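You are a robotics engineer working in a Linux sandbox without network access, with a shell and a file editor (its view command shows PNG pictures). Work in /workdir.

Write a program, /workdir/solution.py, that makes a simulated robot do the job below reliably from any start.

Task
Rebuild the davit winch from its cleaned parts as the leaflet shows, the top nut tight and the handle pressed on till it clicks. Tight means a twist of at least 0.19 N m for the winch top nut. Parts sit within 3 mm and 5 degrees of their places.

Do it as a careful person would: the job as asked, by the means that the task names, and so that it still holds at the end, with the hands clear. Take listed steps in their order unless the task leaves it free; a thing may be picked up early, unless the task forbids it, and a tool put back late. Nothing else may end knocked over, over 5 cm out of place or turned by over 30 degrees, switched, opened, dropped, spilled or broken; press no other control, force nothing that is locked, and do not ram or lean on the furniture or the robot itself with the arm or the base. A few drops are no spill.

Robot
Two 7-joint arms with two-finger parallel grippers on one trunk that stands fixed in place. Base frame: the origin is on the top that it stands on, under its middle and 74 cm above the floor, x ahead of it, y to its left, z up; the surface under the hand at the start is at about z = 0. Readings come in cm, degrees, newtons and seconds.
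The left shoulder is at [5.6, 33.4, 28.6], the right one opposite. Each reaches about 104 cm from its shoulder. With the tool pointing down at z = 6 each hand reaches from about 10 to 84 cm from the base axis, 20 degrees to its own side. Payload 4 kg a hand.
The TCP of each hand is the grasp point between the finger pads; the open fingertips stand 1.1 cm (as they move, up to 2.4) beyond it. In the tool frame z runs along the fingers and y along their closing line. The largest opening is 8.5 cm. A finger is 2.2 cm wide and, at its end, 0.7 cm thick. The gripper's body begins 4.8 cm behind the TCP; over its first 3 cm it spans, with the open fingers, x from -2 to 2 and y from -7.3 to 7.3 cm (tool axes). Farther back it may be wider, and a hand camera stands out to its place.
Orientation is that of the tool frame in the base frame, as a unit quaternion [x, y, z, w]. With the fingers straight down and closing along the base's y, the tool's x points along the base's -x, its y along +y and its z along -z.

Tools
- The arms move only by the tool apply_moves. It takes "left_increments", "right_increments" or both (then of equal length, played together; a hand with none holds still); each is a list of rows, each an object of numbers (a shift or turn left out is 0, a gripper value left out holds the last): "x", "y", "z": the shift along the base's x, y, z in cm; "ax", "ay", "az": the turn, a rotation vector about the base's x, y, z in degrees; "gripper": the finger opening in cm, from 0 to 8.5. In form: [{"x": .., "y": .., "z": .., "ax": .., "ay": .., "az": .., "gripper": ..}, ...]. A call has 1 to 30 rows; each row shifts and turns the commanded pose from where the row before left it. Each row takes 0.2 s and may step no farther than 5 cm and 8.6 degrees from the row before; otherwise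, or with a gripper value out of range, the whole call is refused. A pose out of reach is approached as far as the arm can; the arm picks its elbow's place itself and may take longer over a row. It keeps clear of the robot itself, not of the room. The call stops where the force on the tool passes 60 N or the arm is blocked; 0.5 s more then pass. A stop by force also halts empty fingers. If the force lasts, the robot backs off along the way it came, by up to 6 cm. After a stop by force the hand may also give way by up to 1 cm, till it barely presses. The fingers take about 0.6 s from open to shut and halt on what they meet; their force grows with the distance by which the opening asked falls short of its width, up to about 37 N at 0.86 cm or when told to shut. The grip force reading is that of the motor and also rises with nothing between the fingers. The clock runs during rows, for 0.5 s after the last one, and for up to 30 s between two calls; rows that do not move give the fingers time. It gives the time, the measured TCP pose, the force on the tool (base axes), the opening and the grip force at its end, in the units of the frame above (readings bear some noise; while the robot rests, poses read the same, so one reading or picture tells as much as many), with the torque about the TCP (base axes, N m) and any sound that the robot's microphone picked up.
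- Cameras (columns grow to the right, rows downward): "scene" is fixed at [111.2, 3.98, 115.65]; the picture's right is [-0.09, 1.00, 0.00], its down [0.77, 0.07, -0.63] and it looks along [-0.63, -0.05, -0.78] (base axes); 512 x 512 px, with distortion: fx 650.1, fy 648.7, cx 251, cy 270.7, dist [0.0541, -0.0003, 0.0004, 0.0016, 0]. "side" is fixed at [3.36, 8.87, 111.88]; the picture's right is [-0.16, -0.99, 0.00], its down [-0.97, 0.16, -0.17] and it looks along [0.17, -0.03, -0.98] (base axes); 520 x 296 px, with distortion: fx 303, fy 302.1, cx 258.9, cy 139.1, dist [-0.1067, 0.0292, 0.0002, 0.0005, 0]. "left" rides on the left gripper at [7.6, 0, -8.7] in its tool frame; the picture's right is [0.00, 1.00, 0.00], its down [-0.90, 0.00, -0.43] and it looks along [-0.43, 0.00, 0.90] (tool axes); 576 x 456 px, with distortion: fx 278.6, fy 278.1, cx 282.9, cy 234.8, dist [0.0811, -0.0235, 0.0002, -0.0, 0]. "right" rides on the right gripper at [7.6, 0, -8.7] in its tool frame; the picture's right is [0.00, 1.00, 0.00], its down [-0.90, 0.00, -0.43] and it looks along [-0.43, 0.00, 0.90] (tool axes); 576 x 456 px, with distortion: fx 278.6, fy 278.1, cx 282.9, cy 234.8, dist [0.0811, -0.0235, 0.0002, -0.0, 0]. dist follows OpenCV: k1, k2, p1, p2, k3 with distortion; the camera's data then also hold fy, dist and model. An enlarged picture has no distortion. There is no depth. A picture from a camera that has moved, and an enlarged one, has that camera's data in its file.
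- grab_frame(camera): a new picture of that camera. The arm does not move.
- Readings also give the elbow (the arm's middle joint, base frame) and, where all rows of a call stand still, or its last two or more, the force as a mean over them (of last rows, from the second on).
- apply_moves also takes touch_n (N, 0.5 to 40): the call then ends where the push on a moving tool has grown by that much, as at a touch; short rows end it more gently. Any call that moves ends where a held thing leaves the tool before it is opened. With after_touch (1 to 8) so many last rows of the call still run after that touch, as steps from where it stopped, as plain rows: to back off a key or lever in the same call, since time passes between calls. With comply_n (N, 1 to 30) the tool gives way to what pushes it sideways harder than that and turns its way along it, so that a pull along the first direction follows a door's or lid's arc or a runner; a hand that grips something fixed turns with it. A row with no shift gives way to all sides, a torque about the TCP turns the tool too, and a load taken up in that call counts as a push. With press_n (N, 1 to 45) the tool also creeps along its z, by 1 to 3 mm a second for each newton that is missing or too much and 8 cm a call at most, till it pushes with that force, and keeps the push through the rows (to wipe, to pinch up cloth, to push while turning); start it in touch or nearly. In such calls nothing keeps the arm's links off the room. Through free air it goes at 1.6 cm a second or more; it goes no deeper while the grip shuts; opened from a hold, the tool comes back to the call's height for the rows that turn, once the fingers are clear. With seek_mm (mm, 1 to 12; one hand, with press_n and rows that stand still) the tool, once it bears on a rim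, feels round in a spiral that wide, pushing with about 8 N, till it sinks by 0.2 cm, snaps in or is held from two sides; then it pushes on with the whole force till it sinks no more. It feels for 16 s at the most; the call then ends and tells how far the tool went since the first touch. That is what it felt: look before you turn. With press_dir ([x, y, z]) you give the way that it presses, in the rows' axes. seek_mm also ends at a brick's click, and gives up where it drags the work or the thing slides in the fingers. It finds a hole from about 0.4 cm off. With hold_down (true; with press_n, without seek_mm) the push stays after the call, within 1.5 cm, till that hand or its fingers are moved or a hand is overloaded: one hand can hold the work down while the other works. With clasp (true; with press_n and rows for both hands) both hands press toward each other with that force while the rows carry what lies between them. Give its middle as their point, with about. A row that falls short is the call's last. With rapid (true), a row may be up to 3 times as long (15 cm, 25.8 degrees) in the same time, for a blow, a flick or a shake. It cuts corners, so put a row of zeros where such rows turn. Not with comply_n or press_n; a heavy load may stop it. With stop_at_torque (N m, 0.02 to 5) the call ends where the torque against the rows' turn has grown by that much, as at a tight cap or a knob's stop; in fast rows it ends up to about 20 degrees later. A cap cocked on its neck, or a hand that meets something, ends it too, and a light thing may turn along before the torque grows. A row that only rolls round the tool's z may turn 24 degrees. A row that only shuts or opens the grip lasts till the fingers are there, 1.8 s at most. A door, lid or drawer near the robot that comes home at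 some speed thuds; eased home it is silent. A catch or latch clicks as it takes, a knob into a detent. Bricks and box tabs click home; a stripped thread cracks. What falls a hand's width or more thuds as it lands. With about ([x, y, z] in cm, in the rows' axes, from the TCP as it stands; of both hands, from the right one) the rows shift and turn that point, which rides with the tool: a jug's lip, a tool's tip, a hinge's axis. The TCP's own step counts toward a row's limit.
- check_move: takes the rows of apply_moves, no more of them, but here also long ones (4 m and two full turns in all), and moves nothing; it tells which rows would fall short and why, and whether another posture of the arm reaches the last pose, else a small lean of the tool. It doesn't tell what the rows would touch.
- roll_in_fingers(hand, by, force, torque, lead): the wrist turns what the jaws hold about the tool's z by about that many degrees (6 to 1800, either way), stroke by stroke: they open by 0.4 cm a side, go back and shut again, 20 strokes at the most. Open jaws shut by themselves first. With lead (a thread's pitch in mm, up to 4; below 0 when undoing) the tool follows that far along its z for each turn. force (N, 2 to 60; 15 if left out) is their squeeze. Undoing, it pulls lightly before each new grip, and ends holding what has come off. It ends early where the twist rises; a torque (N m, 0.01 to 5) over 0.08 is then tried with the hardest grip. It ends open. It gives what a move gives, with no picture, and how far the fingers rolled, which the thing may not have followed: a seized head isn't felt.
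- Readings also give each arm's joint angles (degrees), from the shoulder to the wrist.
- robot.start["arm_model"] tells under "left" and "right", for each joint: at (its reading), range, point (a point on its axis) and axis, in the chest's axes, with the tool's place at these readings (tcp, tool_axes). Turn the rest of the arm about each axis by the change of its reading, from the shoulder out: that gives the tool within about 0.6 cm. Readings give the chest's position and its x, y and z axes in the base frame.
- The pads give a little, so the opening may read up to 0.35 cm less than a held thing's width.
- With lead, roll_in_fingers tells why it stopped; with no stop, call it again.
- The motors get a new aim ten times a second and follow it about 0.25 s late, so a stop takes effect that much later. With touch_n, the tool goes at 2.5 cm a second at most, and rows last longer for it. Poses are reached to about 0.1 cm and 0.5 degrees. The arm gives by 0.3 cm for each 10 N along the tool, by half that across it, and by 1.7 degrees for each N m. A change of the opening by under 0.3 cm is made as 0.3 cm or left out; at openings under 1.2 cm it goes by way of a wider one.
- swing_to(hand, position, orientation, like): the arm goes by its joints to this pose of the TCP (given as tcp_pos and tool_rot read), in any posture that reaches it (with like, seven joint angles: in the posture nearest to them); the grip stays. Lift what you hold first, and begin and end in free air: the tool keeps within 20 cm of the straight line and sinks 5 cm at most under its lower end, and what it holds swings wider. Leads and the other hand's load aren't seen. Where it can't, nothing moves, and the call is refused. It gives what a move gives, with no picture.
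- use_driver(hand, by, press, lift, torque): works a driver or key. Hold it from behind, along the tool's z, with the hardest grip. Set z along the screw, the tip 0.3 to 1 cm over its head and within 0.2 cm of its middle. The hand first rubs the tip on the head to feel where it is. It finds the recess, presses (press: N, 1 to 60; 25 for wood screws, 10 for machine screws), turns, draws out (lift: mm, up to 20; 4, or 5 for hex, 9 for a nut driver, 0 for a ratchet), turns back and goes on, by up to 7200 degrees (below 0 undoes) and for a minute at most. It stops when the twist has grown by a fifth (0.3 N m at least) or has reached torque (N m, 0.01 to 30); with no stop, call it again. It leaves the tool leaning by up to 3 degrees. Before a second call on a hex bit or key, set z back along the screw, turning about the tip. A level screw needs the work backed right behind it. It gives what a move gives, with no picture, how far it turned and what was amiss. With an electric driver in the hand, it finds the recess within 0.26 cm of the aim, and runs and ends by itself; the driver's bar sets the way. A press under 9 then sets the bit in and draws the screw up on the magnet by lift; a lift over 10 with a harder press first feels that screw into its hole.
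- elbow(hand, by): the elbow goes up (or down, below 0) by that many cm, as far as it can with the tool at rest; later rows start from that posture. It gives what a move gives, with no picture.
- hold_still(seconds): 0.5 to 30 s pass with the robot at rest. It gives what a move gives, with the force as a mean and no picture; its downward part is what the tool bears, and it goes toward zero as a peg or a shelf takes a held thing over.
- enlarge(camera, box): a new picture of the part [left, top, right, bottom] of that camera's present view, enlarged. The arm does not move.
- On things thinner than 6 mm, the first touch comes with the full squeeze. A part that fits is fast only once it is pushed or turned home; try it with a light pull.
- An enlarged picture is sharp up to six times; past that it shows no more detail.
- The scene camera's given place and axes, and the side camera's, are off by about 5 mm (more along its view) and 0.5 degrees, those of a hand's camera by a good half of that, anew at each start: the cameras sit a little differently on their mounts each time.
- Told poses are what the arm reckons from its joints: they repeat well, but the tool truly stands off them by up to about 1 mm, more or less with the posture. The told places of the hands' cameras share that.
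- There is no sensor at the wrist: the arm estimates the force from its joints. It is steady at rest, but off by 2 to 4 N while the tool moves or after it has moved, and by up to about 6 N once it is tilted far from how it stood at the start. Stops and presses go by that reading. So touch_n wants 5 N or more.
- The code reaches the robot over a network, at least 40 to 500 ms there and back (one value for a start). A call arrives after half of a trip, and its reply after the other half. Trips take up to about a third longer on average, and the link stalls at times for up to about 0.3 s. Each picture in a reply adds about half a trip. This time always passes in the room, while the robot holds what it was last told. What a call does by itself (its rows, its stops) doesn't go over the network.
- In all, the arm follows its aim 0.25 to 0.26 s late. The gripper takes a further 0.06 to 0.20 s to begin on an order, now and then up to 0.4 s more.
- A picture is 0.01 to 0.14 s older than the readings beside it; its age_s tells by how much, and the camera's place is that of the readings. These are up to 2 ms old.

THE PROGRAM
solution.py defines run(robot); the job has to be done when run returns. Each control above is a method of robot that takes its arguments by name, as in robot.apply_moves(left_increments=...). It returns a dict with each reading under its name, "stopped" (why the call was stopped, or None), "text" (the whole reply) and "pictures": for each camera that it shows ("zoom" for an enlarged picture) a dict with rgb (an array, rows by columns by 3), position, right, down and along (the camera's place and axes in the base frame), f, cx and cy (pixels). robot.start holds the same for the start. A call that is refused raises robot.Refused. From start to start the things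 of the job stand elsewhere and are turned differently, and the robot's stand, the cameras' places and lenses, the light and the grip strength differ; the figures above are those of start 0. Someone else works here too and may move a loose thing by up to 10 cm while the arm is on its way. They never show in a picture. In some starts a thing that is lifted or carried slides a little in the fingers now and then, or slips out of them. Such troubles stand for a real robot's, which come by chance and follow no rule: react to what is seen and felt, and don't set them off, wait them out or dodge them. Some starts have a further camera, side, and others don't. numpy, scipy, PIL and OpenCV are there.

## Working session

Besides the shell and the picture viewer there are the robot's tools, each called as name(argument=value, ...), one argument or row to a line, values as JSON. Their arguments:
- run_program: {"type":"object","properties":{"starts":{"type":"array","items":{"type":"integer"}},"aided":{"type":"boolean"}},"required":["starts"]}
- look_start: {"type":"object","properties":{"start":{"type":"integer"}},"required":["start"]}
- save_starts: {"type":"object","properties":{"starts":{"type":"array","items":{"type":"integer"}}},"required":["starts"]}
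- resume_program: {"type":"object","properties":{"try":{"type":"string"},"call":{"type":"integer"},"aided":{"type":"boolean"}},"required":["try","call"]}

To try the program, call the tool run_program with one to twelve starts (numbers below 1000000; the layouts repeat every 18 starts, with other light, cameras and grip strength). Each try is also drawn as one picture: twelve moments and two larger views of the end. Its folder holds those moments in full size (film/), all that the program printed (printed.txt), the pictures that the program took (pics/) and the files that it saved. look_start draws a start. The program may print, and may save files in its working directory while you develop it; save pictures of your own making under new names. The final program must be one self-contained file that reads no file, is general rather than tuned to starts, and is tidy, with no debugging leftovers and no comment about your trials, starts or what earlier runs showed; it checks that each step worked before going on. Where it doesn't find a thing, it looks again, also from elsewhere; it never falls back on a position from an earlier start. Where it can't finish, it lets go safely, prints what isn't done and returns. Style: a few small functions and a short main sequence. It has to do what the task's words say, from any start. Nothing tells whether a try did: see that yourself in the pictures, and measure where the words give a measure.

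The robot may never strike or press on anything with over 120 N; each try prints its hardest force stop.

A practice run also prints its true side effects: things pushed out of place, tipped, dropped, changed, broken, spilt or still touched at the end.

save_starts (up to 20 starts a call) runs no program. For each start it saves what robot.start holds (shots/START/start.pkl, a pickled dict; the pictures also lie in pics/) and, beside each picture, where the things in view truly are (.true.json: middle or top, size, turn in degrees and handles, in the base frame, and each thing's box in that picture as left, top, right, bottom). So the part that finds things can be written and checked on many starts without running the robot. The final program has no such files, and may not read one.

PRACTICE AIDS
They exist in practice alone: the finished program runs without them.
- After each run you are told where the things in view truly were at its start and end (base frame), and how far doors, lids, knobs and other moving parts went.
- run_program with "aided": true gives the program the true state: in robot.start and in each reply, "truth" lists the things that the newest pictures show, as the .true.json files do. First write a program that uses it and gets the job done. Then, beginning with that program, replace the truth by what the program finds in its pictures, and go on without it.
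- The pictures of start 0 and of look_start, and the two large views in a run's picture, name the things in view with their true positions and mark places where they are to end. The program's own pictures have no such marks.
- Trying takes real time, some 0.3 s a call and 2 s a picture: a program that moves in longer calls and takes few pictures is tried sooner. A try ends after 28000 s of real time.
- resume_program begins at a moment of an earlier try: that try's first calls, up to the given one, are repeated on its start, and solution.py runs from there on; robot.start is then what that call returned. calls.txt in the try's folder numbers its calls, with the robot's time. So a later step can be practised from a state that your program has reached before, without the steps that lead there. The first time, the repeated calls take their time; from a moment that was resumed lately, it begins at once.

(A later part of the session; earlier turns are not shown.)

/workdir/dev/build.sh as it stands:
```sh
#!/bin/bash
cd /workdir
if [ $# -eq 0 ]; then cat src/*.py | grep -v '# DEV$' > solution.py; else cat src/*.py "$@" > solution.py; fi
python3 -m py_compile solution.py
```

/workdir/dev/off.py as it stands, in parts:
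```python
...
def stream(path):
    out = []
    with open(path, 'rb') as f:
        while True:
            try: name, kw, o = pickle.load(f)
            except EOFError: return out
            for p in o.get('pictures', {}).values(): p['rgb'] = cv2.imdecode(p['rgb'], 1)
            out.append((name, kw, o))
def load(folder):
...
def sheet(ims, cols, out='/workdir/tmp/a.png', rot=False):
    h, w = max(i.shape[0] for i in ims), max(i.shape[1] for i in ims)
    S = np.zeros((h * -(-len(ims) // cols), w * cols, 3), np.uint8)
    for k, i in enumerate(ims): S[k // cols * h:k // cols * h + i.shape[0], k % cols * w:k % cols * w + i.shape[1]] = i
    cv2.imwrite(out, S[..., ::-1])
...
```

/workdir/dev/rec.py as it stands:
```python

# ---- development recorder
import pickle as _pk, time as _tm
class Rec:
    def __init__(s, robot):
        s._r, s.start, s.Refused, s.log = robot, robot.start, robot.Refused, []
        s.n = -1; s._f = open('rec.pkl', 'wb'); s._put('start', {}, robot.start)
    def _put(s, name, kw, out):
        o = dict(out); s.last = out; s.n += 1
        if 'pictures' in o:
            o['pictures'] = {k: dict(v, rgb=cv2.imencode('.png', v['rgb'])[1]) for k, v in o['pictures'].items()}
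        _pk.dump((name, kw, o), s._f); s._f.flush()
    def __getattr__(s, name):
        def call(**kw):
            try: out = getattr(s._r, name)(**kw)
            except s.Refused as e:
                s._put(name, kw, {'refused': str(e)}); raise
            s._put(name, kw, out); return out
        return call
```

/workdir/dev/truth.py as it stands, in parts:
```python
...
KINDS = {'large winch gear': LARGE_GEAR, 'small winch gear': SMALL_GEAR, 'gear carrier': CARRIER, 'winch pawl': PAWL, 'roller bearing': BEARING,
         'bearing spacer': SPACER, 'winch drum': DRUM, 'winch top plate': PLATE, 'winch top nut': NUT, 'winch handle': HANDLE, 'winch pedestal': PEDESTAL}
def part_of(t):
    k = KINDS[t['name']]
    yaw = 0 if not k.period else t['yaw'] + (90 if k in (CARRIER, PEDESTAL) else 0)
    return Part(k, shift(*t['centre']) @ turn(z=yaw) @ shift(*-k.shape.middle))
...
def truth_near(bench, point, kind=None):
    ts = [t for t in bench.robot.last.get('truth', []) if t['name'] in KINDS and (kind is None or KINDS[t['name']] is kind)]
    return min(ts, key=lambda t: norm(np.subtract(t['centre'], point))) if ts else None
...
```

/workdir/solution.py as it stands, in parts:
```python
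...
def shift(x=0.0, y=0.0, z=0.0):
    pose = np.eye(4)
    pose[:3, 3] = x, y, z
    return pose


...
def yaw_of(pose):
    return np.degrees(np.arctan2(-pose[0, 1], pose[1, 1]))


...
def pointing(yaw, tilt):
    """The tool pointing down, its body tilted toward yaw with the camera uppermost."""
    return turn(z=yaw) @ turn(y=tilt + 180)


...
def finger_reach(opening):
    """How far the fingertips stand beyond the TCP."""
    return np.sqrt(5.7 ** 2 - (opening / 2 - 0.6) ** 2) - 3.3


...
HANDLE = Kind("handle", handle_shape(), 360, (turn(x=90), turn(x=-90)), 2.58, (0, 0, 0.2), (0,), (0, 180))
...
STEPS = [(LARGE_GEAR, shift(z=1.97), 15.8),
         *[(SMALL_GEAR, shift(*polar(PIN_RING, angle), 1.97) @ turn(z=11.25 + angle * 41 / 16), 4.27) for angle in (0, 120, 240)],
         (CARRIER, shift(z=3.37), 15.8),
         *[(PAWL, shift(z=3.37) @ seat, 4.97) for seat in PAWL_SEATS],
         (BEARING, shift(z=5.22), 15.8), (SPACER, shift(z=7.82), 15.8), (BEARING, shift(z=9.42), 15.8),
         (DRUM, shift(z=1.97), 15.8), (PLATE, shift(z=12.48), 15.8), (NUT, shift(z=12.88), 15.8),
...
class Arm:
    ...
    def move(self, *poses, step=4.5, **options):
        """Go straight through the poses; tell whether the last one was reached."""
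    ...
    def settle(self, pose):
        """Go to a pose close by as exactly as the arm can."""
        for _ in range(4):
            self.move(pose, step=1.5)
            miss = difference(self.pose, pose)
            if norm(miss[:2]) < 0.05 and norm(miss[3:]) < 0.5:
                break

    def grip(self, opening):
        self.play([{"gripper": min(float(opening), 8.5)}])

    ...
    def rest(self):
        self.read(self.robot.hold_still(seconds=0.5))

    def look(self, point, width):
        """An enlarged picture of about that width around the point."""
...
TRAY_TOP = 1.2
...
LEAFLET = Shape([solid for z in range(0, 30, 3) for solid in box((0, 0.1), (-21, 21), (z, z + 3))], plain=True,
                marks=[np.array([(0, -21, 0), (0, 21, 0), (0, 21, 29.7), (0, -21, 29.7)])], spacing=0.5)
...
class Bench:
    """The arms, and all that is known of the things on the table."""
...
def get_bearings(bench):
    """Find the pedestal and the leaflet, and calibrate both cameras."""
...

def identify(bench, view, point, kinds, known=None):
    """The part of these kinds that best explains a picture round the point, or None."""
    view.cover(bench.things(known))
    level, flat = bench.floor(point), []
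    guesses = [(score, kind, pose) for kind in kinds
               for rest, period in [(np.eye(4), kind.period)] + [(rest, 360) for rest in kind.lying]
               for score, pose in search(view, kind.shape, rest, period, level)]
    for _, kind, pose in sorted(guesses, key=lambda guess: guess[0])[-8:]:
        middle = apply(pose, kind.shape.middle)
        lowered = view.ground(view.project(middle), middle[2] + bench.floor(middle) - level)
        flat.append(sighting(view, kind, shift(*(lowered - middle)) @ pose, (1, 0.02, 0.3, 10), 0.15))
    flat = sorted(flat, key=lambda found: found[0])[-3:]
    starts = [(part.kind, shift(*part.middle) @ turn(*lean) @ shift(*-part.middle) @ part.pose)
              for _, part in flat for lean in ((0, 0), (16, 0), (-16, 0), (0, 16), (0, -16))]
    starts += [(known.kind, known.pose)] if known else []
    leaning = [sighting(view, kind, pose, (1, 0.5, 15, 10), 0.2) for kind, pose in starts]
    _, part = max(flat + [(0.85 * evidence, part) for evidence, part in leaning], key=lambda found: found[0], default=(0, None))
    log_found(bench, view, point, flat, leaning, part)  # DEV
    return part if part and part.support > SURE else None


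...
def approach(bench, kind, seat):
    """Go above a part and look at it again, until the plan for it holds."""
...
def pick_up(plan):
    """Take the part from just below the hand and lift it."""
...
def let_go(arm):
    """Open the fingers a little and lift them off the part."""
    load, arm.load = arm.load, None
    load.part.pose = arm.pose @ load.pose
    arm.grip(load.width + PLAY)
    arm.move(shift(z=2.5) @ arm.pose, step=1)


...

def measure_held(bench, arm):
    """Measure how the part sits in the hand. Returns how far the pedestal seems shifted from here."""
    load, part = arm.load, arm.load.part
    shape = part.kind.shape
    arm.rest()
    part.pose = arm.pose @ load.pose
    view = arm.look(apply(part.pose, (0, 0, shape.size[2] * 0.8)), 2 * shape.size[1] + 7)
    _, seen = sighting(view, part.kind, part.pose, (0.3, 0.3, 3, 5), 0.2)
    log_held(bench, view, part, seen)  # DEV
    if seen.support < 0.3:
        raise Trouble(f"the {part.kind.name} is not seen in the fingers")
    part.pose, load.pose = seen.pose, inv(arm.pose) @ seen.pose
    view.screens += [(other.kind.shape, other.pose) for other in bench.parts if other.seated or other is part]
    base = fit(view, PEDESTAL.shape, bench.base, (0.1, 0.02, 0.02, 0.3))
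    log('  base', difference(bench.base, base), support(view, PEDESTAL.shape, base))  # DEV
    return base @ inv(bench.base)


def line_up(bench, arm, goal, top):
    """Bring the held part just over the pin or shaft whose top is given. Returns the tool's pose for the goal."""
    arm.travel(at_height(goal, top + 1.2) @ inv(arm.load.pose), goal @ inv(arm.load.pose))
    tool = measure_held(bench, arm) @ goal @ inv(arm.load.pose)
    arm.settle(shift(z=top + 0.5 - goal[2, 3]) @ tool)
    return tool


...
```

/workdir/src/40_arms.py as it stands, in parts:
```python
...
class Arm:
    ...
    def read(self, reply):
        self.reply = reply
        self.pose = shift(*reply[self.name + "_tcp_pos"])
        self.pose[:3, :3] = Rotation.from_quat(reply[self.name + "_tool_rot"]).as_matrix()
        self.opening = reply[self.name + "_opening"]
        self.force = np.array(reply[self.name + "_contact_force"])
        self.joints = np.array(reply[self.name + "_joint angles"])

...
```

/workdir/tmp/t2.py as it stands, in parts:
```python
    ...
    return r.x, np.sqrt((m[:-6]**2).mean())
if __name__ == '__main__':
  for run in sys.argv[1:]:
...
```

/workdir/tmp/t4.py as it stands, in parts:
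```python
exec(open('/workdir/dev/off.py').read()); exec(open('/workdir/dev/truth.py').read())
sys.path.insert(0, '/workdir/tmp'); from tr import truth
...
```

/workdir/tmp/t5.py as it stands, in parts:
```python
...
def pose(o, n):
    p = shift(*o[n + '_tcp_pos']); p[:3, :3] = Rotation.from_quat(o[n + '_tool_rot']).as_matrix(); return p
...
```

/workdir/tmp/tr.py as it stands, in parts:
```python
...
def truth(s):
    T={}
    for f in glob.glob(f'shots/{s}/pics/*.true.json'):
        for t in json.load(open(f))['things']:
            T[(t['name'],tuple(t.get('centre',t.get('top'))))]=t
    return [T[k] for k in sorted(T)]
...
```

```bash
cd /workdir && python3 - <<'EOF'
exec(open('/workdir/dev/off.py').read())
log = stream(f'/workdir/runs/011_start3/rec.pkl')
for rng, a in ((range(608, 626), 'left'), (range(650, 662), 'right'), (range(150, 157), 'left'), (range(190, 198), 'left'), (range(209, 215), 'right')):
  print()
  for i in rng:
    n, kw, o = log[i]
    if a+'_tcp_pos' in o: print(i, n, len(kw.get(a+'_increments', [])), o['t'], o[a+'_tcp_pos'], 'F', o[a+'_contact_force'], 'T', o[a+'_torque'], o[a+'_opening'], o[a+'_grasp_force'], o.get('stopped'), [l for l in o['text'].split('\n') if 'sound' in l or 'heard' in l])
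EOF
grep -Ev '^    play|^  reject|^left_|^chest|^right_' runs/011_start17/log.txt | grep -E 'TROUBLE|found|PLAN|held .*handle' | cut -c1-230 | tail -n +17 | head -70
```

```text
608 apply_moves 21 1433.3 [25.32, -13.58, 9.83] F [1.0, -0.9, 1.6] T [0.06, -0.05, 0.02] 4.25 0.1 None []
610 apply_moves 1 1434.7 [25.36, -13.57, 9.81] F [1.0, -1.0, 1.0] T [0.06, -0.08, 0.02] 3.33 0.1 None []
612 apply_moves 3 1442.2 [25.59, -13.57, 5.95] F [0.2, -0.5, 1.4] T [0.03, -0.03, 0.1] 3.33 0.1 None []
613 apply_moves 4 1443.8 [25.52, -13.59, 3.83] F [0.8, 0.1, 1.9] T [-0.11, -0.07, 0.11] 3.33 0.1 None []
614 apply_moves 1 1445.2 [25.58, -13.59, 3.85] F [0.0, -0.2, 1.7] T [-0.05, -0.12, 0.08] 2.6 38.4 None []
615 apply_moves 3 1446.5 [25.56, -13.51, 5.91] F [0.1, -1.1, -0.2] T [0.22, -0.08, 0.1] 2.6 38.1 None []
616 apply_moves 4 1448.8 [25.56, -13.57, 21.98] F [0.0, -1.0, 0.2] T [0.23, -0.18, -0.1] 2.6 38.5 None []
617 apply_moves 6 1450.7 [35.61, 1.33, 20.97] F [1.1, -3.7, 4.0] T [-0.1, -0.17, -0.02] 2.6 38.9 None []
619 hold_still 0 1452.2 [35.6, 1.34, 20.93] F [0.7, -4.1, 4.3] T [-0.02, -0.22, 0.0] 2.6 39.0 None []
621 apply_moves 10 1456.0 [25.5, -13.57, 6.75] F [0.5, 0.2, 1.4] T [-0.22, 0.09, -0.1] 2.55 39.0 None []
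623 apply_moves 7 1458.4 [25.4, -13.55, 3.68] F [-0.8, 0.0, 2.6] T [-0.15, -0.13, 0.0] 2.55 39.0 None []
624 apply_moves 1 1459.7 [25.51, -13.51, 3.62] F [0.8, 0.8, 2.4] T [-0.06, -0.18, 0.13] 3.4 0.8 None []
625 apply_moves 3 1461.0 [25.5, -13.56, 6.07] F [-0.4, 0.2, 1.5] T [-0.07, -0.35, -0.03] 3.4 0.1 None []

650 apply_moves 17 1515.8 [25.36, -13.32, 9.61] F [0.7, -0.5, 0.5] T [0.23, -0.02, 0.06] 4.2 0.0 None []
652 apply_moves 1 1517.3 [25.38, -13.31, 9.63] F [0.8, -0.5, 0.8] T [0.24, 0.0, 0.06] 3.33 0.1 None []
654 apply_moves 3 1531.0 [25.24, -12.82, 5.94] F [1.3, -0.5, 1.1] T [0.26, 0.05, 0.04] 3.33 0.0 None []
655 apply_moves 4 1532.6 [25.32, -12.75, 3.76] F [0.6, -1.7, 0.5] T [0.47, -0.04, 0.05] 3.33 0.0 None []
656 apply_moves 1 1534.1 [25.29, -12.72, 3.75] F [0.1, -0.6, 1.2] T [0.4, -0.01, 0.05] 2.6 38.7 None []
657 apply_moves 3 1535.5 [25.17, -12.77, 5.95] F [1.3, -1.7, -1.0] T [0.56, 0.24, -0.11] 2.6 38.5 None []
658 apply_moves 4 1537.0 [25.25, -12.81, 21.98] F [0.4, -1.4, -0.3] T [0.55, 0.03, -0.04] 2.6 38.3 None []
659 apply_moves 6 1538.8 [35.47, 1.21, 21.86] F [1.1, -1.9, 0.4] T [0.37, 0.16, 0.03] 0.0 29.1 stopped in row 6 (right hand): the held thing left the tool; the commanded pose is now the measured one []
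660 apply_moves 1 1540.1 [35.47, 1.21, 21.86] F [1.1, -1.8, 1.6] T [0.41, 0.13, 0.03] 3.27 0.0 None []
661 apply_moves 3 1541.4 [35.46, 1.22, 24.39] F [1.8, -1.2, -0.1] T [0.45, 0.0, -0.14] 3.27 0.0 None []

150 apply_moves 3 381.0 [22.05, 35.27, 5.92] F [0.3, -1.2, 2.3] T [-0.15, -0.16, 0.05] 3.35 0.0 None []
151 apply_moves 4 382.6 [22.02, 35.33, 3.75] F [1.1, -1.1, 2.7] T [-0.11, -0.07, 0.0] 3.35 0.1 None []
152 apply_moves 1 383.9 [22.04, 35.32, 3.76] F [1.1, -1.1, 3.0] T [-0.13, -0.12, 0.02] 2.45 39.2 None []
153 apply_moves 3 385.2 [22.05, 35.24, 6.03] F [0.1, -0.4, 1.4] T [-0.22, -0.1, 0.08] 2.45 38.2 None []
154 apply_moves 4 386.5 [22.01, 35.19, 20.0] F [0.2, -1.1, 2.7] T [-0.11, -0.15, -0.03] 0.0 31.8 stopped in row 4 (left hand): the held thing left the tool; the commanded pose is now the measured one []
155 apply_moves 1 388.0 [22.01, 35.2, 19.98] F [1.1, -1.3, 2.3] T [-0.04, -0.09, 0.07] 3.4 0.1 None []
156 apply_moves 3 389.3 [21.97, 35.18, 22.48] F [-0.1, -1.1, 2.1] T [-0.14, -0.2, -0.05] 3.4 0.1 None []

190 apply_moves 3 458.3 [44.5, 19.25, 6.27] F [0.1, -0.3, 1.9] T [0.37, -0.31, -0.17] 4.25 0.0 None []
191 apply_moves 1 459.2 [44.54, 19.14, 6.41] F [0.4, 0.3, 1.7] T [0.24, -0.25, -0.13] 4.25 0.1 None []
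192 apply_moves 1 460.1 [44.49, 19.27, 6.28] F [0.2, -0.5, 0.9] T [0.23, -0.25, -0.09] 4.25 0.0 None []
193 apply_moves 1 461.0 [44.42, 19.12, 6.31] F [0.3, 0.2, 2.2] T [0.35, -0.22, -0.02] 4.25 0.1 None []
194 apply_moves 4 462.6 [44.53, 19.24, 4.09] F [0.2, -0.1, 0.8] T [0.23, -0.18, -0.08] 4.25 0.0 None []
195 apply_moves 1 463.9 [44.56, 19.28, 4.14] F [0.5, 0.3, 0.9] T [0.2, -0.12, -0.11] 3.48 38.9 None []
196 apply_moves 3 465.4 [44.46, 19.21, 6.33] F [1.9, -1.5, 1.3] T [0.34, -0.15, -0.4] 0.0 29.4 stopped in row 3 (left hand): the held thing left the tool; the commanded pose is now the measured one []
197 apply_moves 1 466.7 [44.46, 19.21, 6.32] F [1.9, -1.4, 1.3] T [0.31, -0.17, -0.41] 4.28 0.0 None []

209 apply_moves 3 494.1 [44.78, 17.04, 6.44] F [-1.8, -3.5, 2.6] T [0.43, -0.63, -0.3] 4.28 0.1 None []
210 apply_moves 4 495.8 [44.8, 17.08, 4.26] F [-2.4, -0.1, 2.4] T [0.11, -0.51, -0.01] 4.28 0.1 None []
211 apply_moves 1 497.4 [44.84, 17.08, 4.3] F [-1.7, -2.0, 1.9] T [0.18, -0.51, -0.25] 3.48 38.7 None []
212 apply_moves 3 498.7 [44.69, 17.02, 6.44] F [-1.6, -1.4, -2.5] T [0.34, -0.47, -0.35] 3.48 38.9 None []
213 apply_moves 4 500.1 [44.72, 17.05, 19.09] F [-2.1, -0.6, 1.4] T [0.18, -0.42, -0.22] 0.0 30.2 stopped in row 4 (right hand): the held thing left the tool; the commanded pose is now the measured one []
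214 apply_moves 1 501.4 [44.75, 17.05, 19.09] F [-1.7, -0.1, 2.4] T [0.07, -0.49, -0.16] 4.25 0.1 None []
  found 79 handle 0.70 [ 25.75 -21.29   4.44] lean 1 yaw -91 true handle off [ 0.15 -0.19 -0.46] tilt 0 yaw -90.0 | handleL:3.5/0.26 handleL:8.6/0.36 handle:26.1/0.59 lean 33.84
PLAN direct large gear right 4.93 [25.57 15.42  1.9 ] tilt 60 w 4.10 yaw 174 115 [34.87  2.91  5.48] call 79 t 245.00
  found 83 large gear 0.68 [25.63 15.43  1.89] lean 0 yaw 1 true large gear off [ 0.03  0.03 -0.01] tilt 0 yaw -90.0 | large g:-3.7/0.08 large gL:-2.4/0.12 large g:15.5/0.68 lean 15.81
PLAN direct small gear right 4.31 [32.19 38.87  1.9 ] tilt 45 w 2.65 yaw -59 -11 [40.    1.17  5.86] call 105 t 308.50
  found 110 small gear 0.76 [32.26 38.91  1.9 ] lean 0 yaw 7 true small gear off [ 0.06  0.01 -0.  ] tilt 0 yaw 90.0 | small gL:-2.2/-0.00 small g:-2.1/0.08 small g:9.9/0.76 lean 10.04
PLAN direct small gear right 3.80 [16.14  7.21  0.7 ] tilt 60 w 2.65 yaw 154 139 [32.62  5.4   5.55] call 129 t 357.60
  found 134 small gear 0.73 [16.17  7.25  0.7 ] lean 0 yaw 18 true small gear off [-0.03  0.05 -0.  ] tilt 0 yaw 146.0 | small gL:-1.7/0.11 small g:-1.2/0.13 small g:9.4/0.73 lean 9.67
PLAN direct small gear left 4.48 [20.89 35.29  1.9 ] tilt 45 w 2.65 yaw -26 -116 [33.43 -2.47  5.86] call 153 t 219.90
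  found 159 small gear 0.70 [20.91 35.3   1.9 ] lean 0 yaw -3 true small gear off [0.01 0.   0.  ] tilt 0 yaw -168.0 | small gL:-1.3/0.15 small gL:-0.0/0.00 small g:8.9/0.70 lean 8.87
PLAN direct carrier right 2.28 [44.07 17.87  2.12] tilt 45 w 3.52 yaw -48 -60 [36.15  0.42  7.61] call 177 t 411.40
  found 182 carrier 0.67 [44.13 17.91  2.11] lean 0 yaw 11 true carrier off [ 0.03  0.01 -0.09] tilt 0 yaw -78.0 | carrier:-7.3/0.08 carrier:36.2/0.67 lean 36.75
PLAN direct pawl left 3.71 [29.55 29.18  1.9 ] tilt 45 w 2.45 yaw 89 60 [37.74  5.02  7.67] call 203 t 461.00
  found 208 pawl 0.76 [29.55 29.22  1.9 ] lean 0 yaw 178 true pawl off [-0.05  0.02  0.  ] tilt 0 yaw 178.0 | pawlL:-0.3/0.13 pawl:2.0/0.38 pawl:6.4/0.76 lean 7.00
PLAN aside pawl left 1.55 [49.3   3.7   1.32] tilt 0 w 1.15 yaw 30 30 [42.99 17.01  4.51] call 224 t 542.00
  found 231 pawl 0.89 [49.29  3.72  1.62] lean 1 yaw 33 true pawl off [ 0.09  0.12 -0.28] tilt 0 yaw 33.0 | pawlL:0.9/0.33 pawl:2.6/0.44 pawl:5.3/0.76 lean 6.52
PLAN direct pawl right 5.06 [43.45 17.42  1.73] tilt 38 w 2.45 yaw -56 -180 [31.68  1.47  7.76] call 244 t 511.40
  found 249 pawl 0.82 [43.54 17.25  1.9 ] lean 0 yaw 33 true pawl off [ 0.04 -0.05 -0.  ] tilt 0 yaw 35.0 | pawlL:-0.0/0.00 pawl:2.8/0.45 pawl:6.9/0.82 lean 7.03
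PLAN aside pawl right 1.35 [21.95 31.27  1.9 ] tilt 10 w 1.15 yaw -90 -60 [27.39 31.64  4.36] call 265 t 639.80
  found 269 pawl 0.76 [22.1  31.33  1.88] lean 5 yaw -85 true pawl off [ 0.1   0.03 -0.02] tilt 0 yaw -85.0 | pawlL:0.6/0.33 pawl:1.8/0.36 pawl:4.8/0.67 lean 5.96
PLAN direct pawl right 3.52 [27.59 31.4   1.84] tilt 38 w 2.45 yaw -144 -60 [37.48 -2.01  7.76] call 279 t 673.70
  found 283 pawl 0.88 [27.68 31.4   1.9 ] lean 0 yaw -53 true pawl off [ 0.08 -0.    0.  ] tilt 0 yaw -53.0 | pawl:2.0/0.38 pawlL:3.1/0.56 pawl:6.9/0.88 lean 7.54
TROUBLE the pawl does not go on call 321
PLAN direct pawl right 2.76 [27.79 31.36  2.21] tilt 26 w 2.45 yaw -144 -60 [37.36 -1.8   7.83] call 327 t 748.90
  found 331 pawl 0.84 [27.67 31.4   1.92] lean 7 yaw -54 true pawl off [-0.03 -0.    0.02] tilt 0 yaw -52.0 | pawlL:1.3/0.35 pawl:1.8/0.36 pawl:6.3/0.76 lean 7.37
PLAN direct bearing right 1.45 [47.66 28.77  2.5 ] tilt 45 w 3.52 yaw -76 -60 [36.    0.68  9.61] call 350 t 782.80
  found 354 bearing 0.81 [47.78 28.81  2.46] lean 0 yaw 0 true bearing off [ 0.08  0.01 -0.04] tilt 0 yaw 178.0 | bearingL:-0.1/0.19 bearingL:0.0/0.20 bearing:14.0/0.81 lean 14.86
PLAN direct spacer right 2.71 [37.47 35.27  1.99] tilt 45 w 3.37 yaw -61 -45 [36.18  0.81 11.72] call 373 t 825.00
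  found 377 spacer 0.86 [37.55 35.32  1.96] lean 0 yaw -2 true spacer off [ 0.05  0.02 -0.04] tilt 0 yaw -91.0 | spacerL:0.3/0.26 spacerL:0.9/0.29 spacer:20.0/0.86 lean 20.26
PLAN direct bearing left 1.71 [55.37 38.24  1.29] tilt 0 w 3.52 yaw 167 165 [35.58  1.41 13.7 ] call 399 t 603.90
  found 404 bearing 0.64 [55.4  38.26  1.28] lean 0 yaw 2 true bearing off [ 0.   -0.04 -0.02] tilt 0 yaw -156.0 | bearingL:1.6/0.32 bearingL:1.8/0.34 bearing:9.6/0.64 lean 9.68
PLAN direct drum left 0.77 [ 43.36 -17.79   6.41] tilt 0 w 5.80 yaw 166 165 [35.58  1.41 13.89] call 423 t 910.40
  found 427 drum 0.59 [ 43.07 -17.6    6.4 ] lean 0 yaw 1 true drum off [-0.03  0.   -0.  ] tilt 0 yaw -90.0 | drum:-4.6/0.12 drum:22.7/0.59 lean 22.89
PLAN direct top plate right 2.20 [ 45.63 -30.81   2.29] tilt 0 w 5.20 yaw -76 -75 [35.58  1.41 16.02] call 443 t 874.30
  found 448 top plate 0.70 [ 45.7  -30.6    2.26] lean 0 yaw -1 true top plate off [ 0.1  -0.   -0.04] tilt 0 yaw -90.0 | top pla:-3.9/0.08 top pla:15.6/0.70 lean 15.69
PLAN direct top nut right 2.38 [ 37.24 -25.04   1.8 ] tilt 0 w 3.44 yaw -45 -45 [35.58  1.41 16.67] call 468 t 984.90
  found 472 top nut 0.44 [ 37.17 -24.97   1.8 ] lean 0 yaw 1 true top nut off [ 0.07  0.03 -0.  ] tilt 0 yaw -29.0 | top nutL:0.3/0.23 top nutL:0.6/0.26 top nut:4.6/0.44 lean 5.09
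PLAN aside handle left 2.13 [ 25.75 -21.29   4.44] tilt 0 w 2.58 yaw 75 45 [ 31.45 -20.12   4.13] call 498 t 949.90
  found 503 handle 0.75 [ 25.53 -21.14   4.93] lean 0 yaw -90 true handle off [-0.07 -0.04  0.03] tilt 0 yaw -90.0 | handle:3.9/0.32 handleL:5.2/0.34 handle:23.2/0.75 lean 24.10
  held 512 handle 0.14 [ 0.04 -0.14  0.08 -0.15  0.43 -2.38] true handle off [-0.45 -0.95  7.68] tilt 56 yaw -88.0
TROUBLE the handle is not seen in the fingers call 512
PLAN direct handle left 3.06 [ 25.52 -21.21   4.82] tilt 0 w 2.58 yaw -90 -90 [35.58  1.41 18.06] call 518 t 1256.70
  found 523 handle 0.63 [ 25.94 -20.36   4.85] lean 0 yaw -88 true handle off [-0.06  0.04 -0.05] tilt 0 yaw -87.0 | handle:1.4/0.25 handleL:4.5/0.38 handle:17.4/0.63 lean 17.71
  held 535 handle 0.17 [-0.05  0.14  0.17 -2.46  0.76  0.55] true handle off [ 0.29 -0.43  8.33] tilt 57 yaw -93.0
TROUBLE the handle is not seen in the fingers call 535
PLAN direct handle right 3.96 [ 25.96 -20.36   4.84] tilt 0 w 2.58 yaw -87 -90 [35.58  1.41 18.06] call 541 t 1216.90
  found 546 handle 0.65 [ 24.31 -19.88   4.84] lean 0 yaw -101 true handle off [ 0.01  0.02 -0.06] tilt 0 yaw -100.0 | handleL:6.6/0.43 handle:7.5/0.38 handle:18.8/0.65 lean 19.01
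  held 558 handle 0.12 [ 0.1   0.02  0.05 -1.48 -0.69  0.85] true handle off [-0.01 -0.    6.87] tilt 48 yaw -88.0
TROUBLE the handle is not seen in the fingers call 558
PLAN direct handle right 4.19 [ 24.32 -19.72   4.76] tilt 0 w 2.58 yaw 79 90 [35.58  1.41 18.06] call 564 t 1355.00
  found 569 handle 0.78 [ 25.05 -19.63   5.39] lean 4 yaw -95 true handle off [-0.15  0.17  0.49] tilt 0 yaw -93.0 | handleL:0.3/0.21 handle:2.5/0.28 handle:19.0/0.68 lean 22.34
  held 578 handle 0.23 [-0.01  0.12  0.11  1.39 -1.09 -0.69] true handle off [-0.79  0.07  5.71] tilt 42 yaw -84.0
TROUBLE the handle is not seen in the fingers call 578
PLAN direct handle right 5.93 [ 25.06 -19.89   4.72] tilt 0 w 2.58 yaw 85 90 [35.58  1.41 18.06] call 584 t 1397.20
  found 588 handle 0.78 [ 26.65 -19.65   4.92] lean 0 yaw -82 true handle off [-0.15 -0.05  0.02] tilt 0 yaw -81.0 | handleL:-1.0/0.07 handle:2.4/0.28 handle:23.6/0.78 lean 23.72
  held 600 handle 0.23 [ 0.02  0.01 -0.05 -0.25 -0.57 -1.21] true handle off [-0.72 -0.11  6.32] tilt 46 yaw -84.0
TROUBLE the handle is not seen in the fingers call 600
PLAN direct handle left 5.59 [ 26.72 -19.63   4.81] tilt 0 w 2.58 yaw 98 90 [35.58  1.41 18.06] call 606 t 1312.40
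  found 611 handle 0.78 [ 28.44 -19.06   4.89] lean 0 yaw -68 true handle off [ 0.04 -0.06 -0.01] tilt 0 yaw -68.0 | handle:2.7/0.28 handleL:5.4/0.40 handle:24.5/0.78 lean 26.79
  held 620 handle 0.24 [ 0.1  -0.06  0.29  0.59 -0.39 -2.46] true handle off [-0.43 -0.79  7.69] tilt 55 yaw -89.0
TROUBLE the handle is not seen in the fingers call 620
PLAN direct handle left 5.68 [ 28.47 -18.99   4.79] tilt 0 w 2.58 yaw -68 -90 [35.58  1.41 18.06] call 626 t 1480.40
  found 631 handle 0.71 [ 28.78 -18.31   4.7 ] lean 3 yaw -63 true handle off [-0.02 -0.01 -0.2 ] tilt 0 yaw -64.0 | handle:0.5/0.21 handleL:2.2/0.28 handle:16.3/0.61 lean 21.58
PLAN direct handle left 4.88 [ 33.71 -20.64   4.77] tilt 0 w 2.58 yaw -123 -90 [35.58  1.41 18.06] call 641 t 1527.20
  found 645 handle 0.66 [ 34.16 -20.97   4.6 ] lean 2 yaw -119 true handle off [-0.04 -0.07 -0.3 ] tilt 0 yaw -119.0 | handleL:2.8/0.29 handleL:3.3/0.28 handle:14.0/0.56 lean 19.42
PLAN direct handle left 5.24 [ 33.73 -20.54   4.71] tilt 0 w 2.58 yaw -119 -90 [35.58  1.41 18.06] call 655 t 1563.80
  found 659 handle 0.69 [ 32.75 -18.9    4.54] lean 1 yaw -129 true handle off [-0.05 -0.1  -0.36] tilt 0 yaw -129.0 | handle:2.5/0.30 handleL:7.2/0.43 handle:15.3/0.57 lean 18.93
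PLAN direct handle left 4.46 [ 33.73 -20.79   4.81] tilt 0 w 2.58 yaw -129 -90 [35.58  1.41 18.06] call 672 t 1606.80
  found 676 handle 0.73 [ 32.96 -20.11   4.5 ] lean 2 yaw -136 true handle off [-0.14 -0.11 -0.4 ] tilt 0 yaw -136.0 | handleL:-0.3/0.19 handle:0.8/0.22 handle:16.0/0.58 lean 20.85
```

```bash
cd /workdir && grep -Ev '^    play|^  reject|^left_|^chest|^right_' runs/011_start9/log.txt | cut -c1-230 | tail -n 32; grep -E 'SURVEY|leaflet' runs/011_start*/log.txt
```

```text
  found 296 pawl 0.76 [27.28 38.57  1.9 ] lean 0 yaw -37 true pawl off [-0.02 -0.03 -0.  ] tilt 0 yaw -36.0 | pawlL:1.1/0.38 pawl:2.2/0.39 pawl:6.3/0.76 lean 6.98
  gripped 2.44 2.45
  held 308 pawl 0.74 [ 0.04 -0.03  0.18  0.82  0.67  0.47] true pawl off [0.05 0.03 0.22] tilt 1 yaw -89.0
  base [ 0.02  0.03 -0.01  0.02 -0.01 -0.43] (0.62 59.05)
  lowered [ 0.    0.02  0.34  0.08 -0.18 -0.13] [-4.1 -5.3 11.9]
  held 314 pawl 0.75 [ 0.02 -0.02  0.02  0.05  0.01 -0.06] true pawl off [ 0.01 -0.01  0.26] tilt 0 yaw -89.0
  base [ 0.01  0.02 -0.01  0.03 -0.02 -0.43] (0.56 52.08)
  lowered [ 0.03 -0.01  0.36  0.15 -0.05 -0.29] [-2.7 -4.5 14. ]
  held 323 pawl 0.68 [ 0.01  0.03 -0.   -0.03  0.35 -0.15] true pawl off [0.08 0.01 0.31] tilt 0 yaw -89.0
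  base [ 0.04  0.05 -0.02  0.01 -0.02 -0.41] (0.54 49.08)
  lowered [ 0.03  0.02  0.36  0.25 -0.39  0.04] [-2.5 -1.9 11.5]
  held 329 pawl 0.73 [ 0.01 -0.03  0.02 -0.18  0.35 -0.1 ] true pawl off [ 0.09 -0.01  0.27] tilt 0 yaw -89.0
  base [ 0.04  0.04 -0.01  0.02 -0.02 -0.43] (0.57 51.22)
  lowered [ 0.03 -0.02  0.36 -0.02 -0.04 -0.19] [-2.7 -2.5 11.5]
TROUBLE the pawl does not go on call 331
PLAN direct pawl right 4.03 [27.39 38.57  2.15] tilt 38 w 2.45 yaw -126 -179 [31.64  6.45  7.76] call 337 t 634.60
  found 341 pawl 0.84 [27.29 38.5   1.9 ] lean 0 yaw -37 true pawl off [-0.01 -0.    0.  ] tilt 0 yaw -37.0 | pawlL:1.9/0.75 pawl:2.5/0.43 pawl:7.1/0.84 lean 7.23
  gripped 2.44 2.45
  held 350 pawl 0.61 [ 0.03 -0.02  0.12 -0.22  0.05  1.14] true pawl off [-0.02  0.06  0.13] tilt 1 yaw -89.0
  base [ 0.02  0.04  0.    0.   -0.01 -0.37] (0.56 49.39)
  lowered [ 0.07 -0.    0.2   0.16  0.21 -0.09] [-2.8 -3.   9.4]
RESULT 358 pawl 0.84 [ 0.13  0.06  0.   -0.36 -0.63 -0.45] true pawl off [ 0.05  0.02 -0.13] tilt 0 yaw -90.0
TROUBLE no pawl is within reach call 358
TROUBLE no pawl is within reach call 359
TROUBLE no pawl is within reach call 359
TROUBLE no pawl is within reach call 359
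TROUBLE no pawl is within reach call 359
TROUBLE no pawl is within reach call 359
TROUBLE no pawl is within reach call 359
TROUBLE no pawl is within reach call 359
TROUBLE no pawl is within reach call 359
TROUBLE no pawl is within reach call 359
runs/011_start17/log.txt:leaflet [54.06 -6.96  0.04] [0.55 0.56 0.56 0.57 0.57 0.68 0.7  0.7 ]
runs/011_start17/log.txt:SURVEY 17 lacks [] call 79
runs/011_start3/log.txt:leaflet [54.3   3.05 -0.02] [0.45 0.48 0.48 0.48 0.53 0.54 0.54 0.54]
runs/011_start3/log.txt:SURVEY 16 lacks [] call 75
runs/011_start9/log.txt:leaflet [53.95  9.43 -0.02] [0.55 0.55 0.58 0.58 0.58 0.62 0.65 0.65]
runs/011_start9/log.txt:SURVEY 15 lacks [] call 76
```

```bash
cd /workdir && cat > tmp/t13.py <<'EOF'
exec(open('/workdir/dev/off.py').read())
log, arms, views = load(sys.argv[1])
V = {v.n: v for v in views}
ims = []
for n in map(int, sys.argv[2:]):
    n = min(V, key=lambda k: abs(k - n)); im = V[n].rgb.copy(); cv2.putText(im, str(n), (5, 20), 0, .7, (255, 255, 0), 2); ims.append(im)
sheet(ims, 3)
EOF
python3 tmp/t13.py 011_start3 584 594 598 669 673 611 64 36 275; grep -n "reject 67[0-9]" runs/011_start3/log.txt | cut -c1-250
```

```text
742:  reject 674 handle 0.30 [ 32.63 -15.77   2.73] lean 89 yaw 91 true handle off [  7.63 -10.67  -0.37] tilt 91 yaw -76.0 | handle:-1.2/0.15 handleL:0.7/0.23 handleL:1.7/0.28 lean 3.26
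```

View /workdir/tmp/a.png

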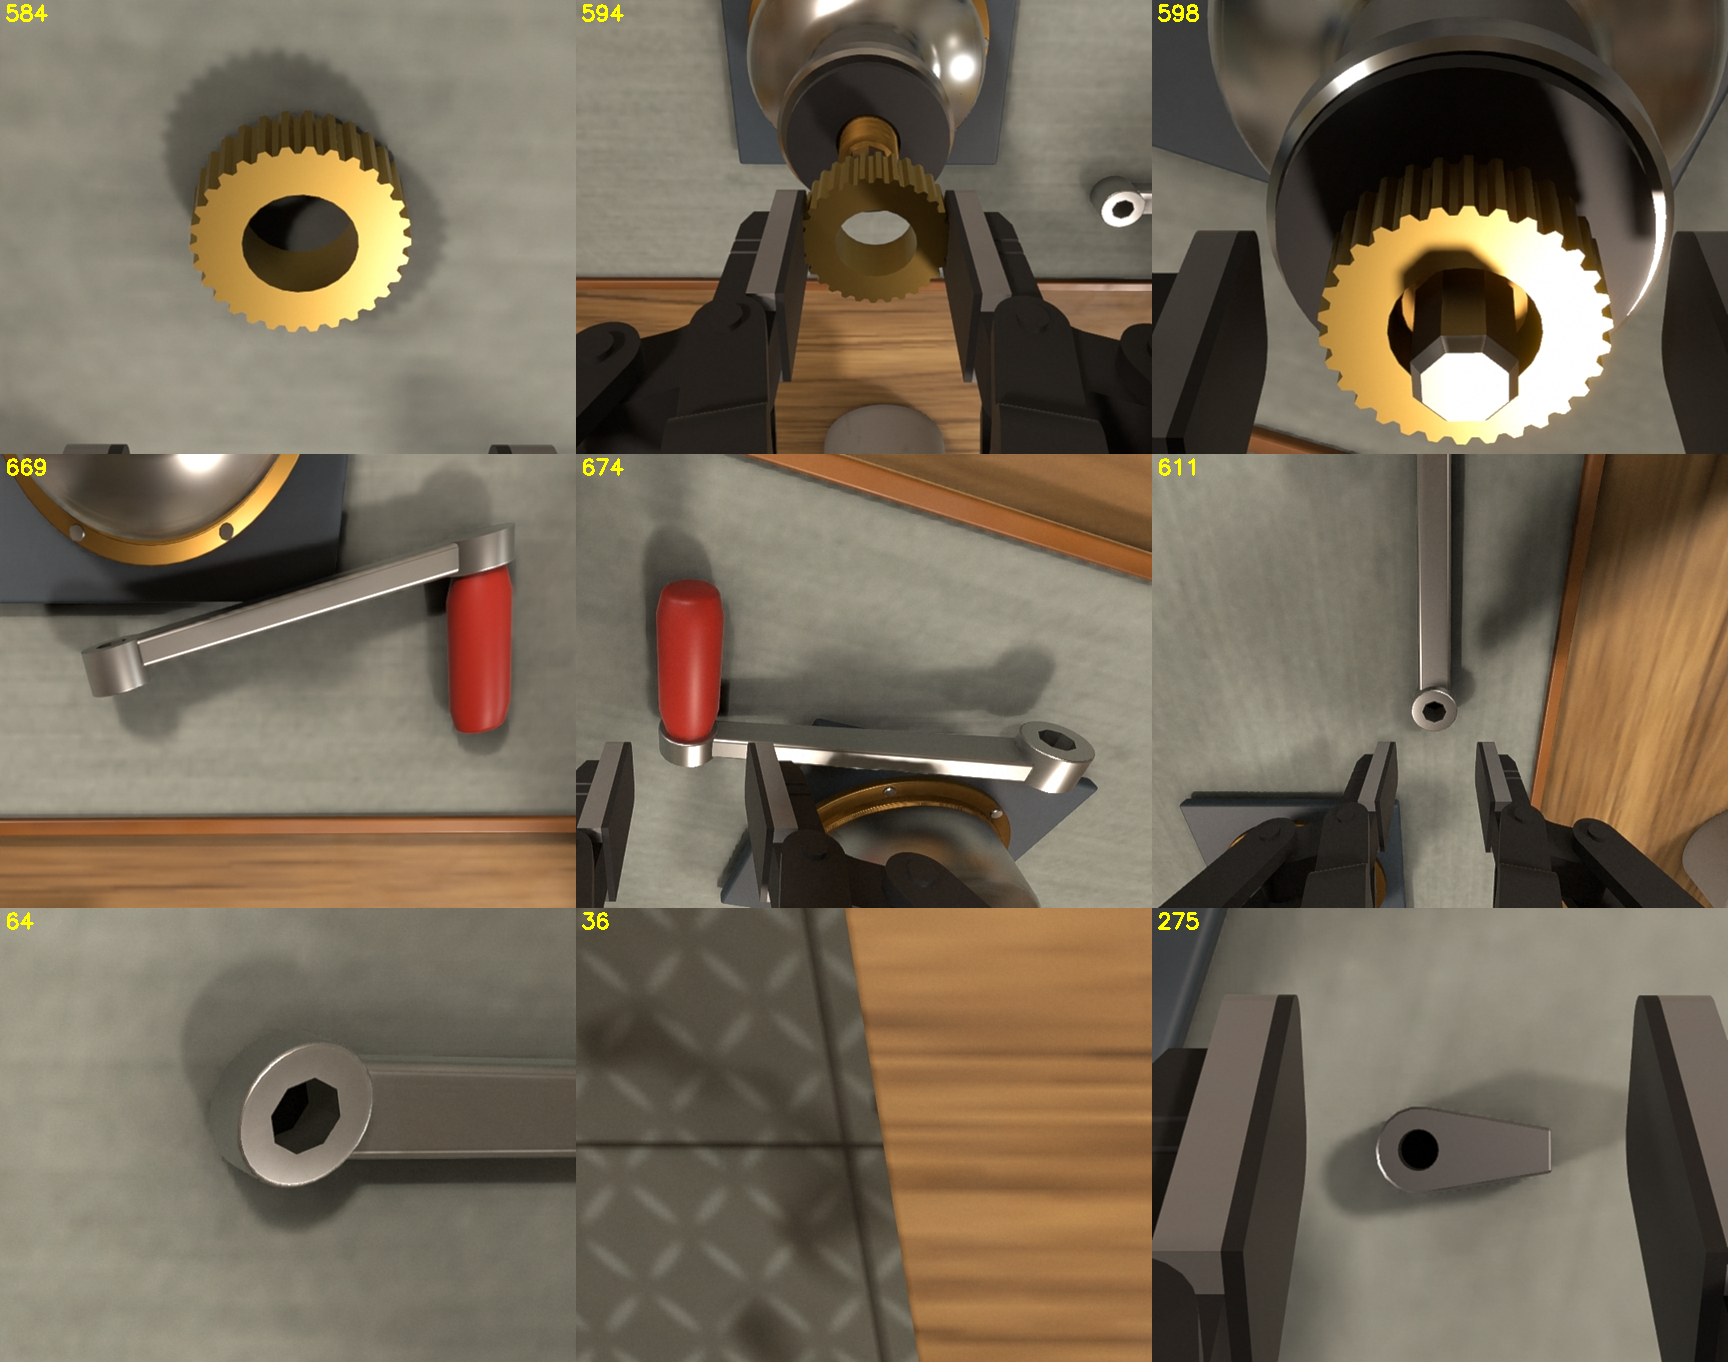

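```bash
cd /workdir && ls runs/011_start3 | head -20; du -sh runs; cat >> dev/truth.py <<'EOF'
ALL = {k.name: k for k in KINDS.values()}
def dump(bench, what, **more):
    """Saves the bench's state, for working on it offline."""
    state = dict(what=what, n=bench.robot.n, base=bench.base, parts=[(p.kind.name, p.pose, p.support, p.seated) for p in bench.parts],
                 leaflet=[pose for shape, pose in bench.fixtures if shape is LEAFLET], mounts=[a.mount for a in bench.arms],
                 arm=bench.arm and bench.arm.name, poses=[a.pose for a in bench.arms], **more)
    with open('state.pkl', 'ab') as f: _pk.dump(state, f)
EOF
cat > tmp/replay.py <<'EOF'
# replays a recording through the solution that made it, dumping the states
import sys, os, pickle, cv2, glob
folder = sys.argv[1]; src = open(sys.argv[2]).read()
G = {'__name__': 'sol'}; import types; mod = types.ModuleType('sol'); sys.modules['sol'] = mod; G = mod.__dict__
exec(src + open('/workdir/dev/truth.py').read().split("ALL = ")[1].join(["\nALL = ", ""]), G)
def stream(path):
    with open(path, 'rb') as f:
        while True:
            try: name, kw, o = pickle.load(f)
            except EOFError: return
            for p in o.get('pictures', {}).values(): p['rgb'] = cv2.imdecode(p['rgb'], 1)
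            yield name, kw, o
class Refused(Exception): pass
class Fake:
    Refused = Refused
    def __init__(s): s.it = stream(f'/workdir/runs/{folder}/rec.pkl'); s.start = s.last = next(s.it)[2]; s.n = 0
    def __getattr__(s, name):
        def call(**kw):
            n, k, o = next(s.it); s.n += 1; s.last = o
            assert n == name, (s.n, n, name)
            if 'refused' in o: raise Refused(o['refused'])
            return o
        return call
G['Rec'] = lambda r: r; G['_pk'] = pickle
os.makedirs(f'/workdir/tmp/{folder}', exist_ok=True); os.chdir(f'/workdir/tmp/{folder}')
for f in ('state.pkl', 'log.txt'):
    if os.path.exists(f): os.remove(f)
ident, meas, rec = G['identify'], G['measure_held'], G['recover']
def identify(bench, view, point, kinds, known=None):
    G['dump'](bench, 'identify', point=point, kinds=[k.name for k in kinds], known=bench.parts.index(known) if known else None); return ident(bench, view, point, kinds, known)
def measure_held(bench, arm):
    G['dump'](bench, 'held', index=bench.parts.index(arm.load.part), pose=arm.load.pose); return meas(bench, arm)
def recover(bench):
    G['dump'](bench, 'trouble'); return rec(bench)
G.update(identify=identify, measure_held=measure_held, recover=recover)
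try: G['run'](Fake())
finally: os.system(f'cp state.pkl /workdir/runs/{folder}/state.pkl')
EOF
cp solution.py tmp/sol011.py; export OMP_NUM_THREADS=1 OPENBLAS_NUM_THREADS=1
(python3 tmp/replay.py 011_start3 tmp/sol011.py > tmp/o1.txt 2>&1 & (python3 tmp/replay.py 011_start9 tmp/sol011.py; python3 tmp/replay.py 011_start17 tmp/sol011.py) > tmp/o2.txt 2>&1 &) 
cat > dev/t_handle.py <<'EOF'
def run(robot):
    robot = Rec(robot); bench = Bench(robot)
    variant = int(abs(robot.start['left_tcp_pos'][0]) * 100) % 1
    t = [t for t in robot.start['truth'] if 'handle' in t['name']][0]
    x = {-21.1: 3.0, -16.1: 7.5, -31.1: 5.0}.get(t['centre'][1], 3.0)
    HANDLE.grip, HANDLE.width, HANDLE.yaws = (x, 0, 0.35), 1.55, (0,)
    get_bearings(bench)
    bench.parts = [part_of(t) for t in robot.start['truth'] if t['name'] in KINDS and 'pedestal' not in t['name']]
    kind, seat, top = STEPS[-1]
    plan = approach(bench, kind, bench.base @ seat)
    pick_up(plan); arm = plan.arm; part = plan.part; goal = plan.goal
    def state(what):
        text = arm.reply['text']; arm.look(goal[:3, 3] + (0, -3, 1), 14)
        log('EXP', what, robot.n, arm.pose[:3, 3], arm.force, arm.reply[arm.name + '_torque'], arm.reply['stopped'], text.split('chest axes')[1][55:], truth_near(bench, goal[:3, 3], HANDLE))
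    tool = line_up(bench, arm, goal, TRAY_TOP + top); log('tool', tool[:3, 3], x); state('lined up')
    arm.move(shift(z=-0.2) @ tool, step=0.3, touch_n=6); state('touch')
    let_go(arm); arm.rest(); state('released')
    arm.move(shift(z=3) @ arm.pose); arm.grip(0)
    press = shift(*goal[:3, 3] + (0, 0, 1.75 + finger_reach(0))) @ pointing(yaw_of(arm.pose), 0)
    arm.settle(shift(z=2) @ press); state('above')
    for f in (6, 10, 10, 10, 10):
        arm.move(shift(z=-1.5) @ press, step=0.2, touch_n=f); state(f'press {f}')
    arm.move(shift(z=4) @ press); state('end')
EOF
dev/build.sh dev/rec.py dev/truth.py dev/t_handle.py
```

```text
calls.txt
film
film.png
log.txt
pics
printed.txt
rec.pkl
solution.py
428M	runs
```

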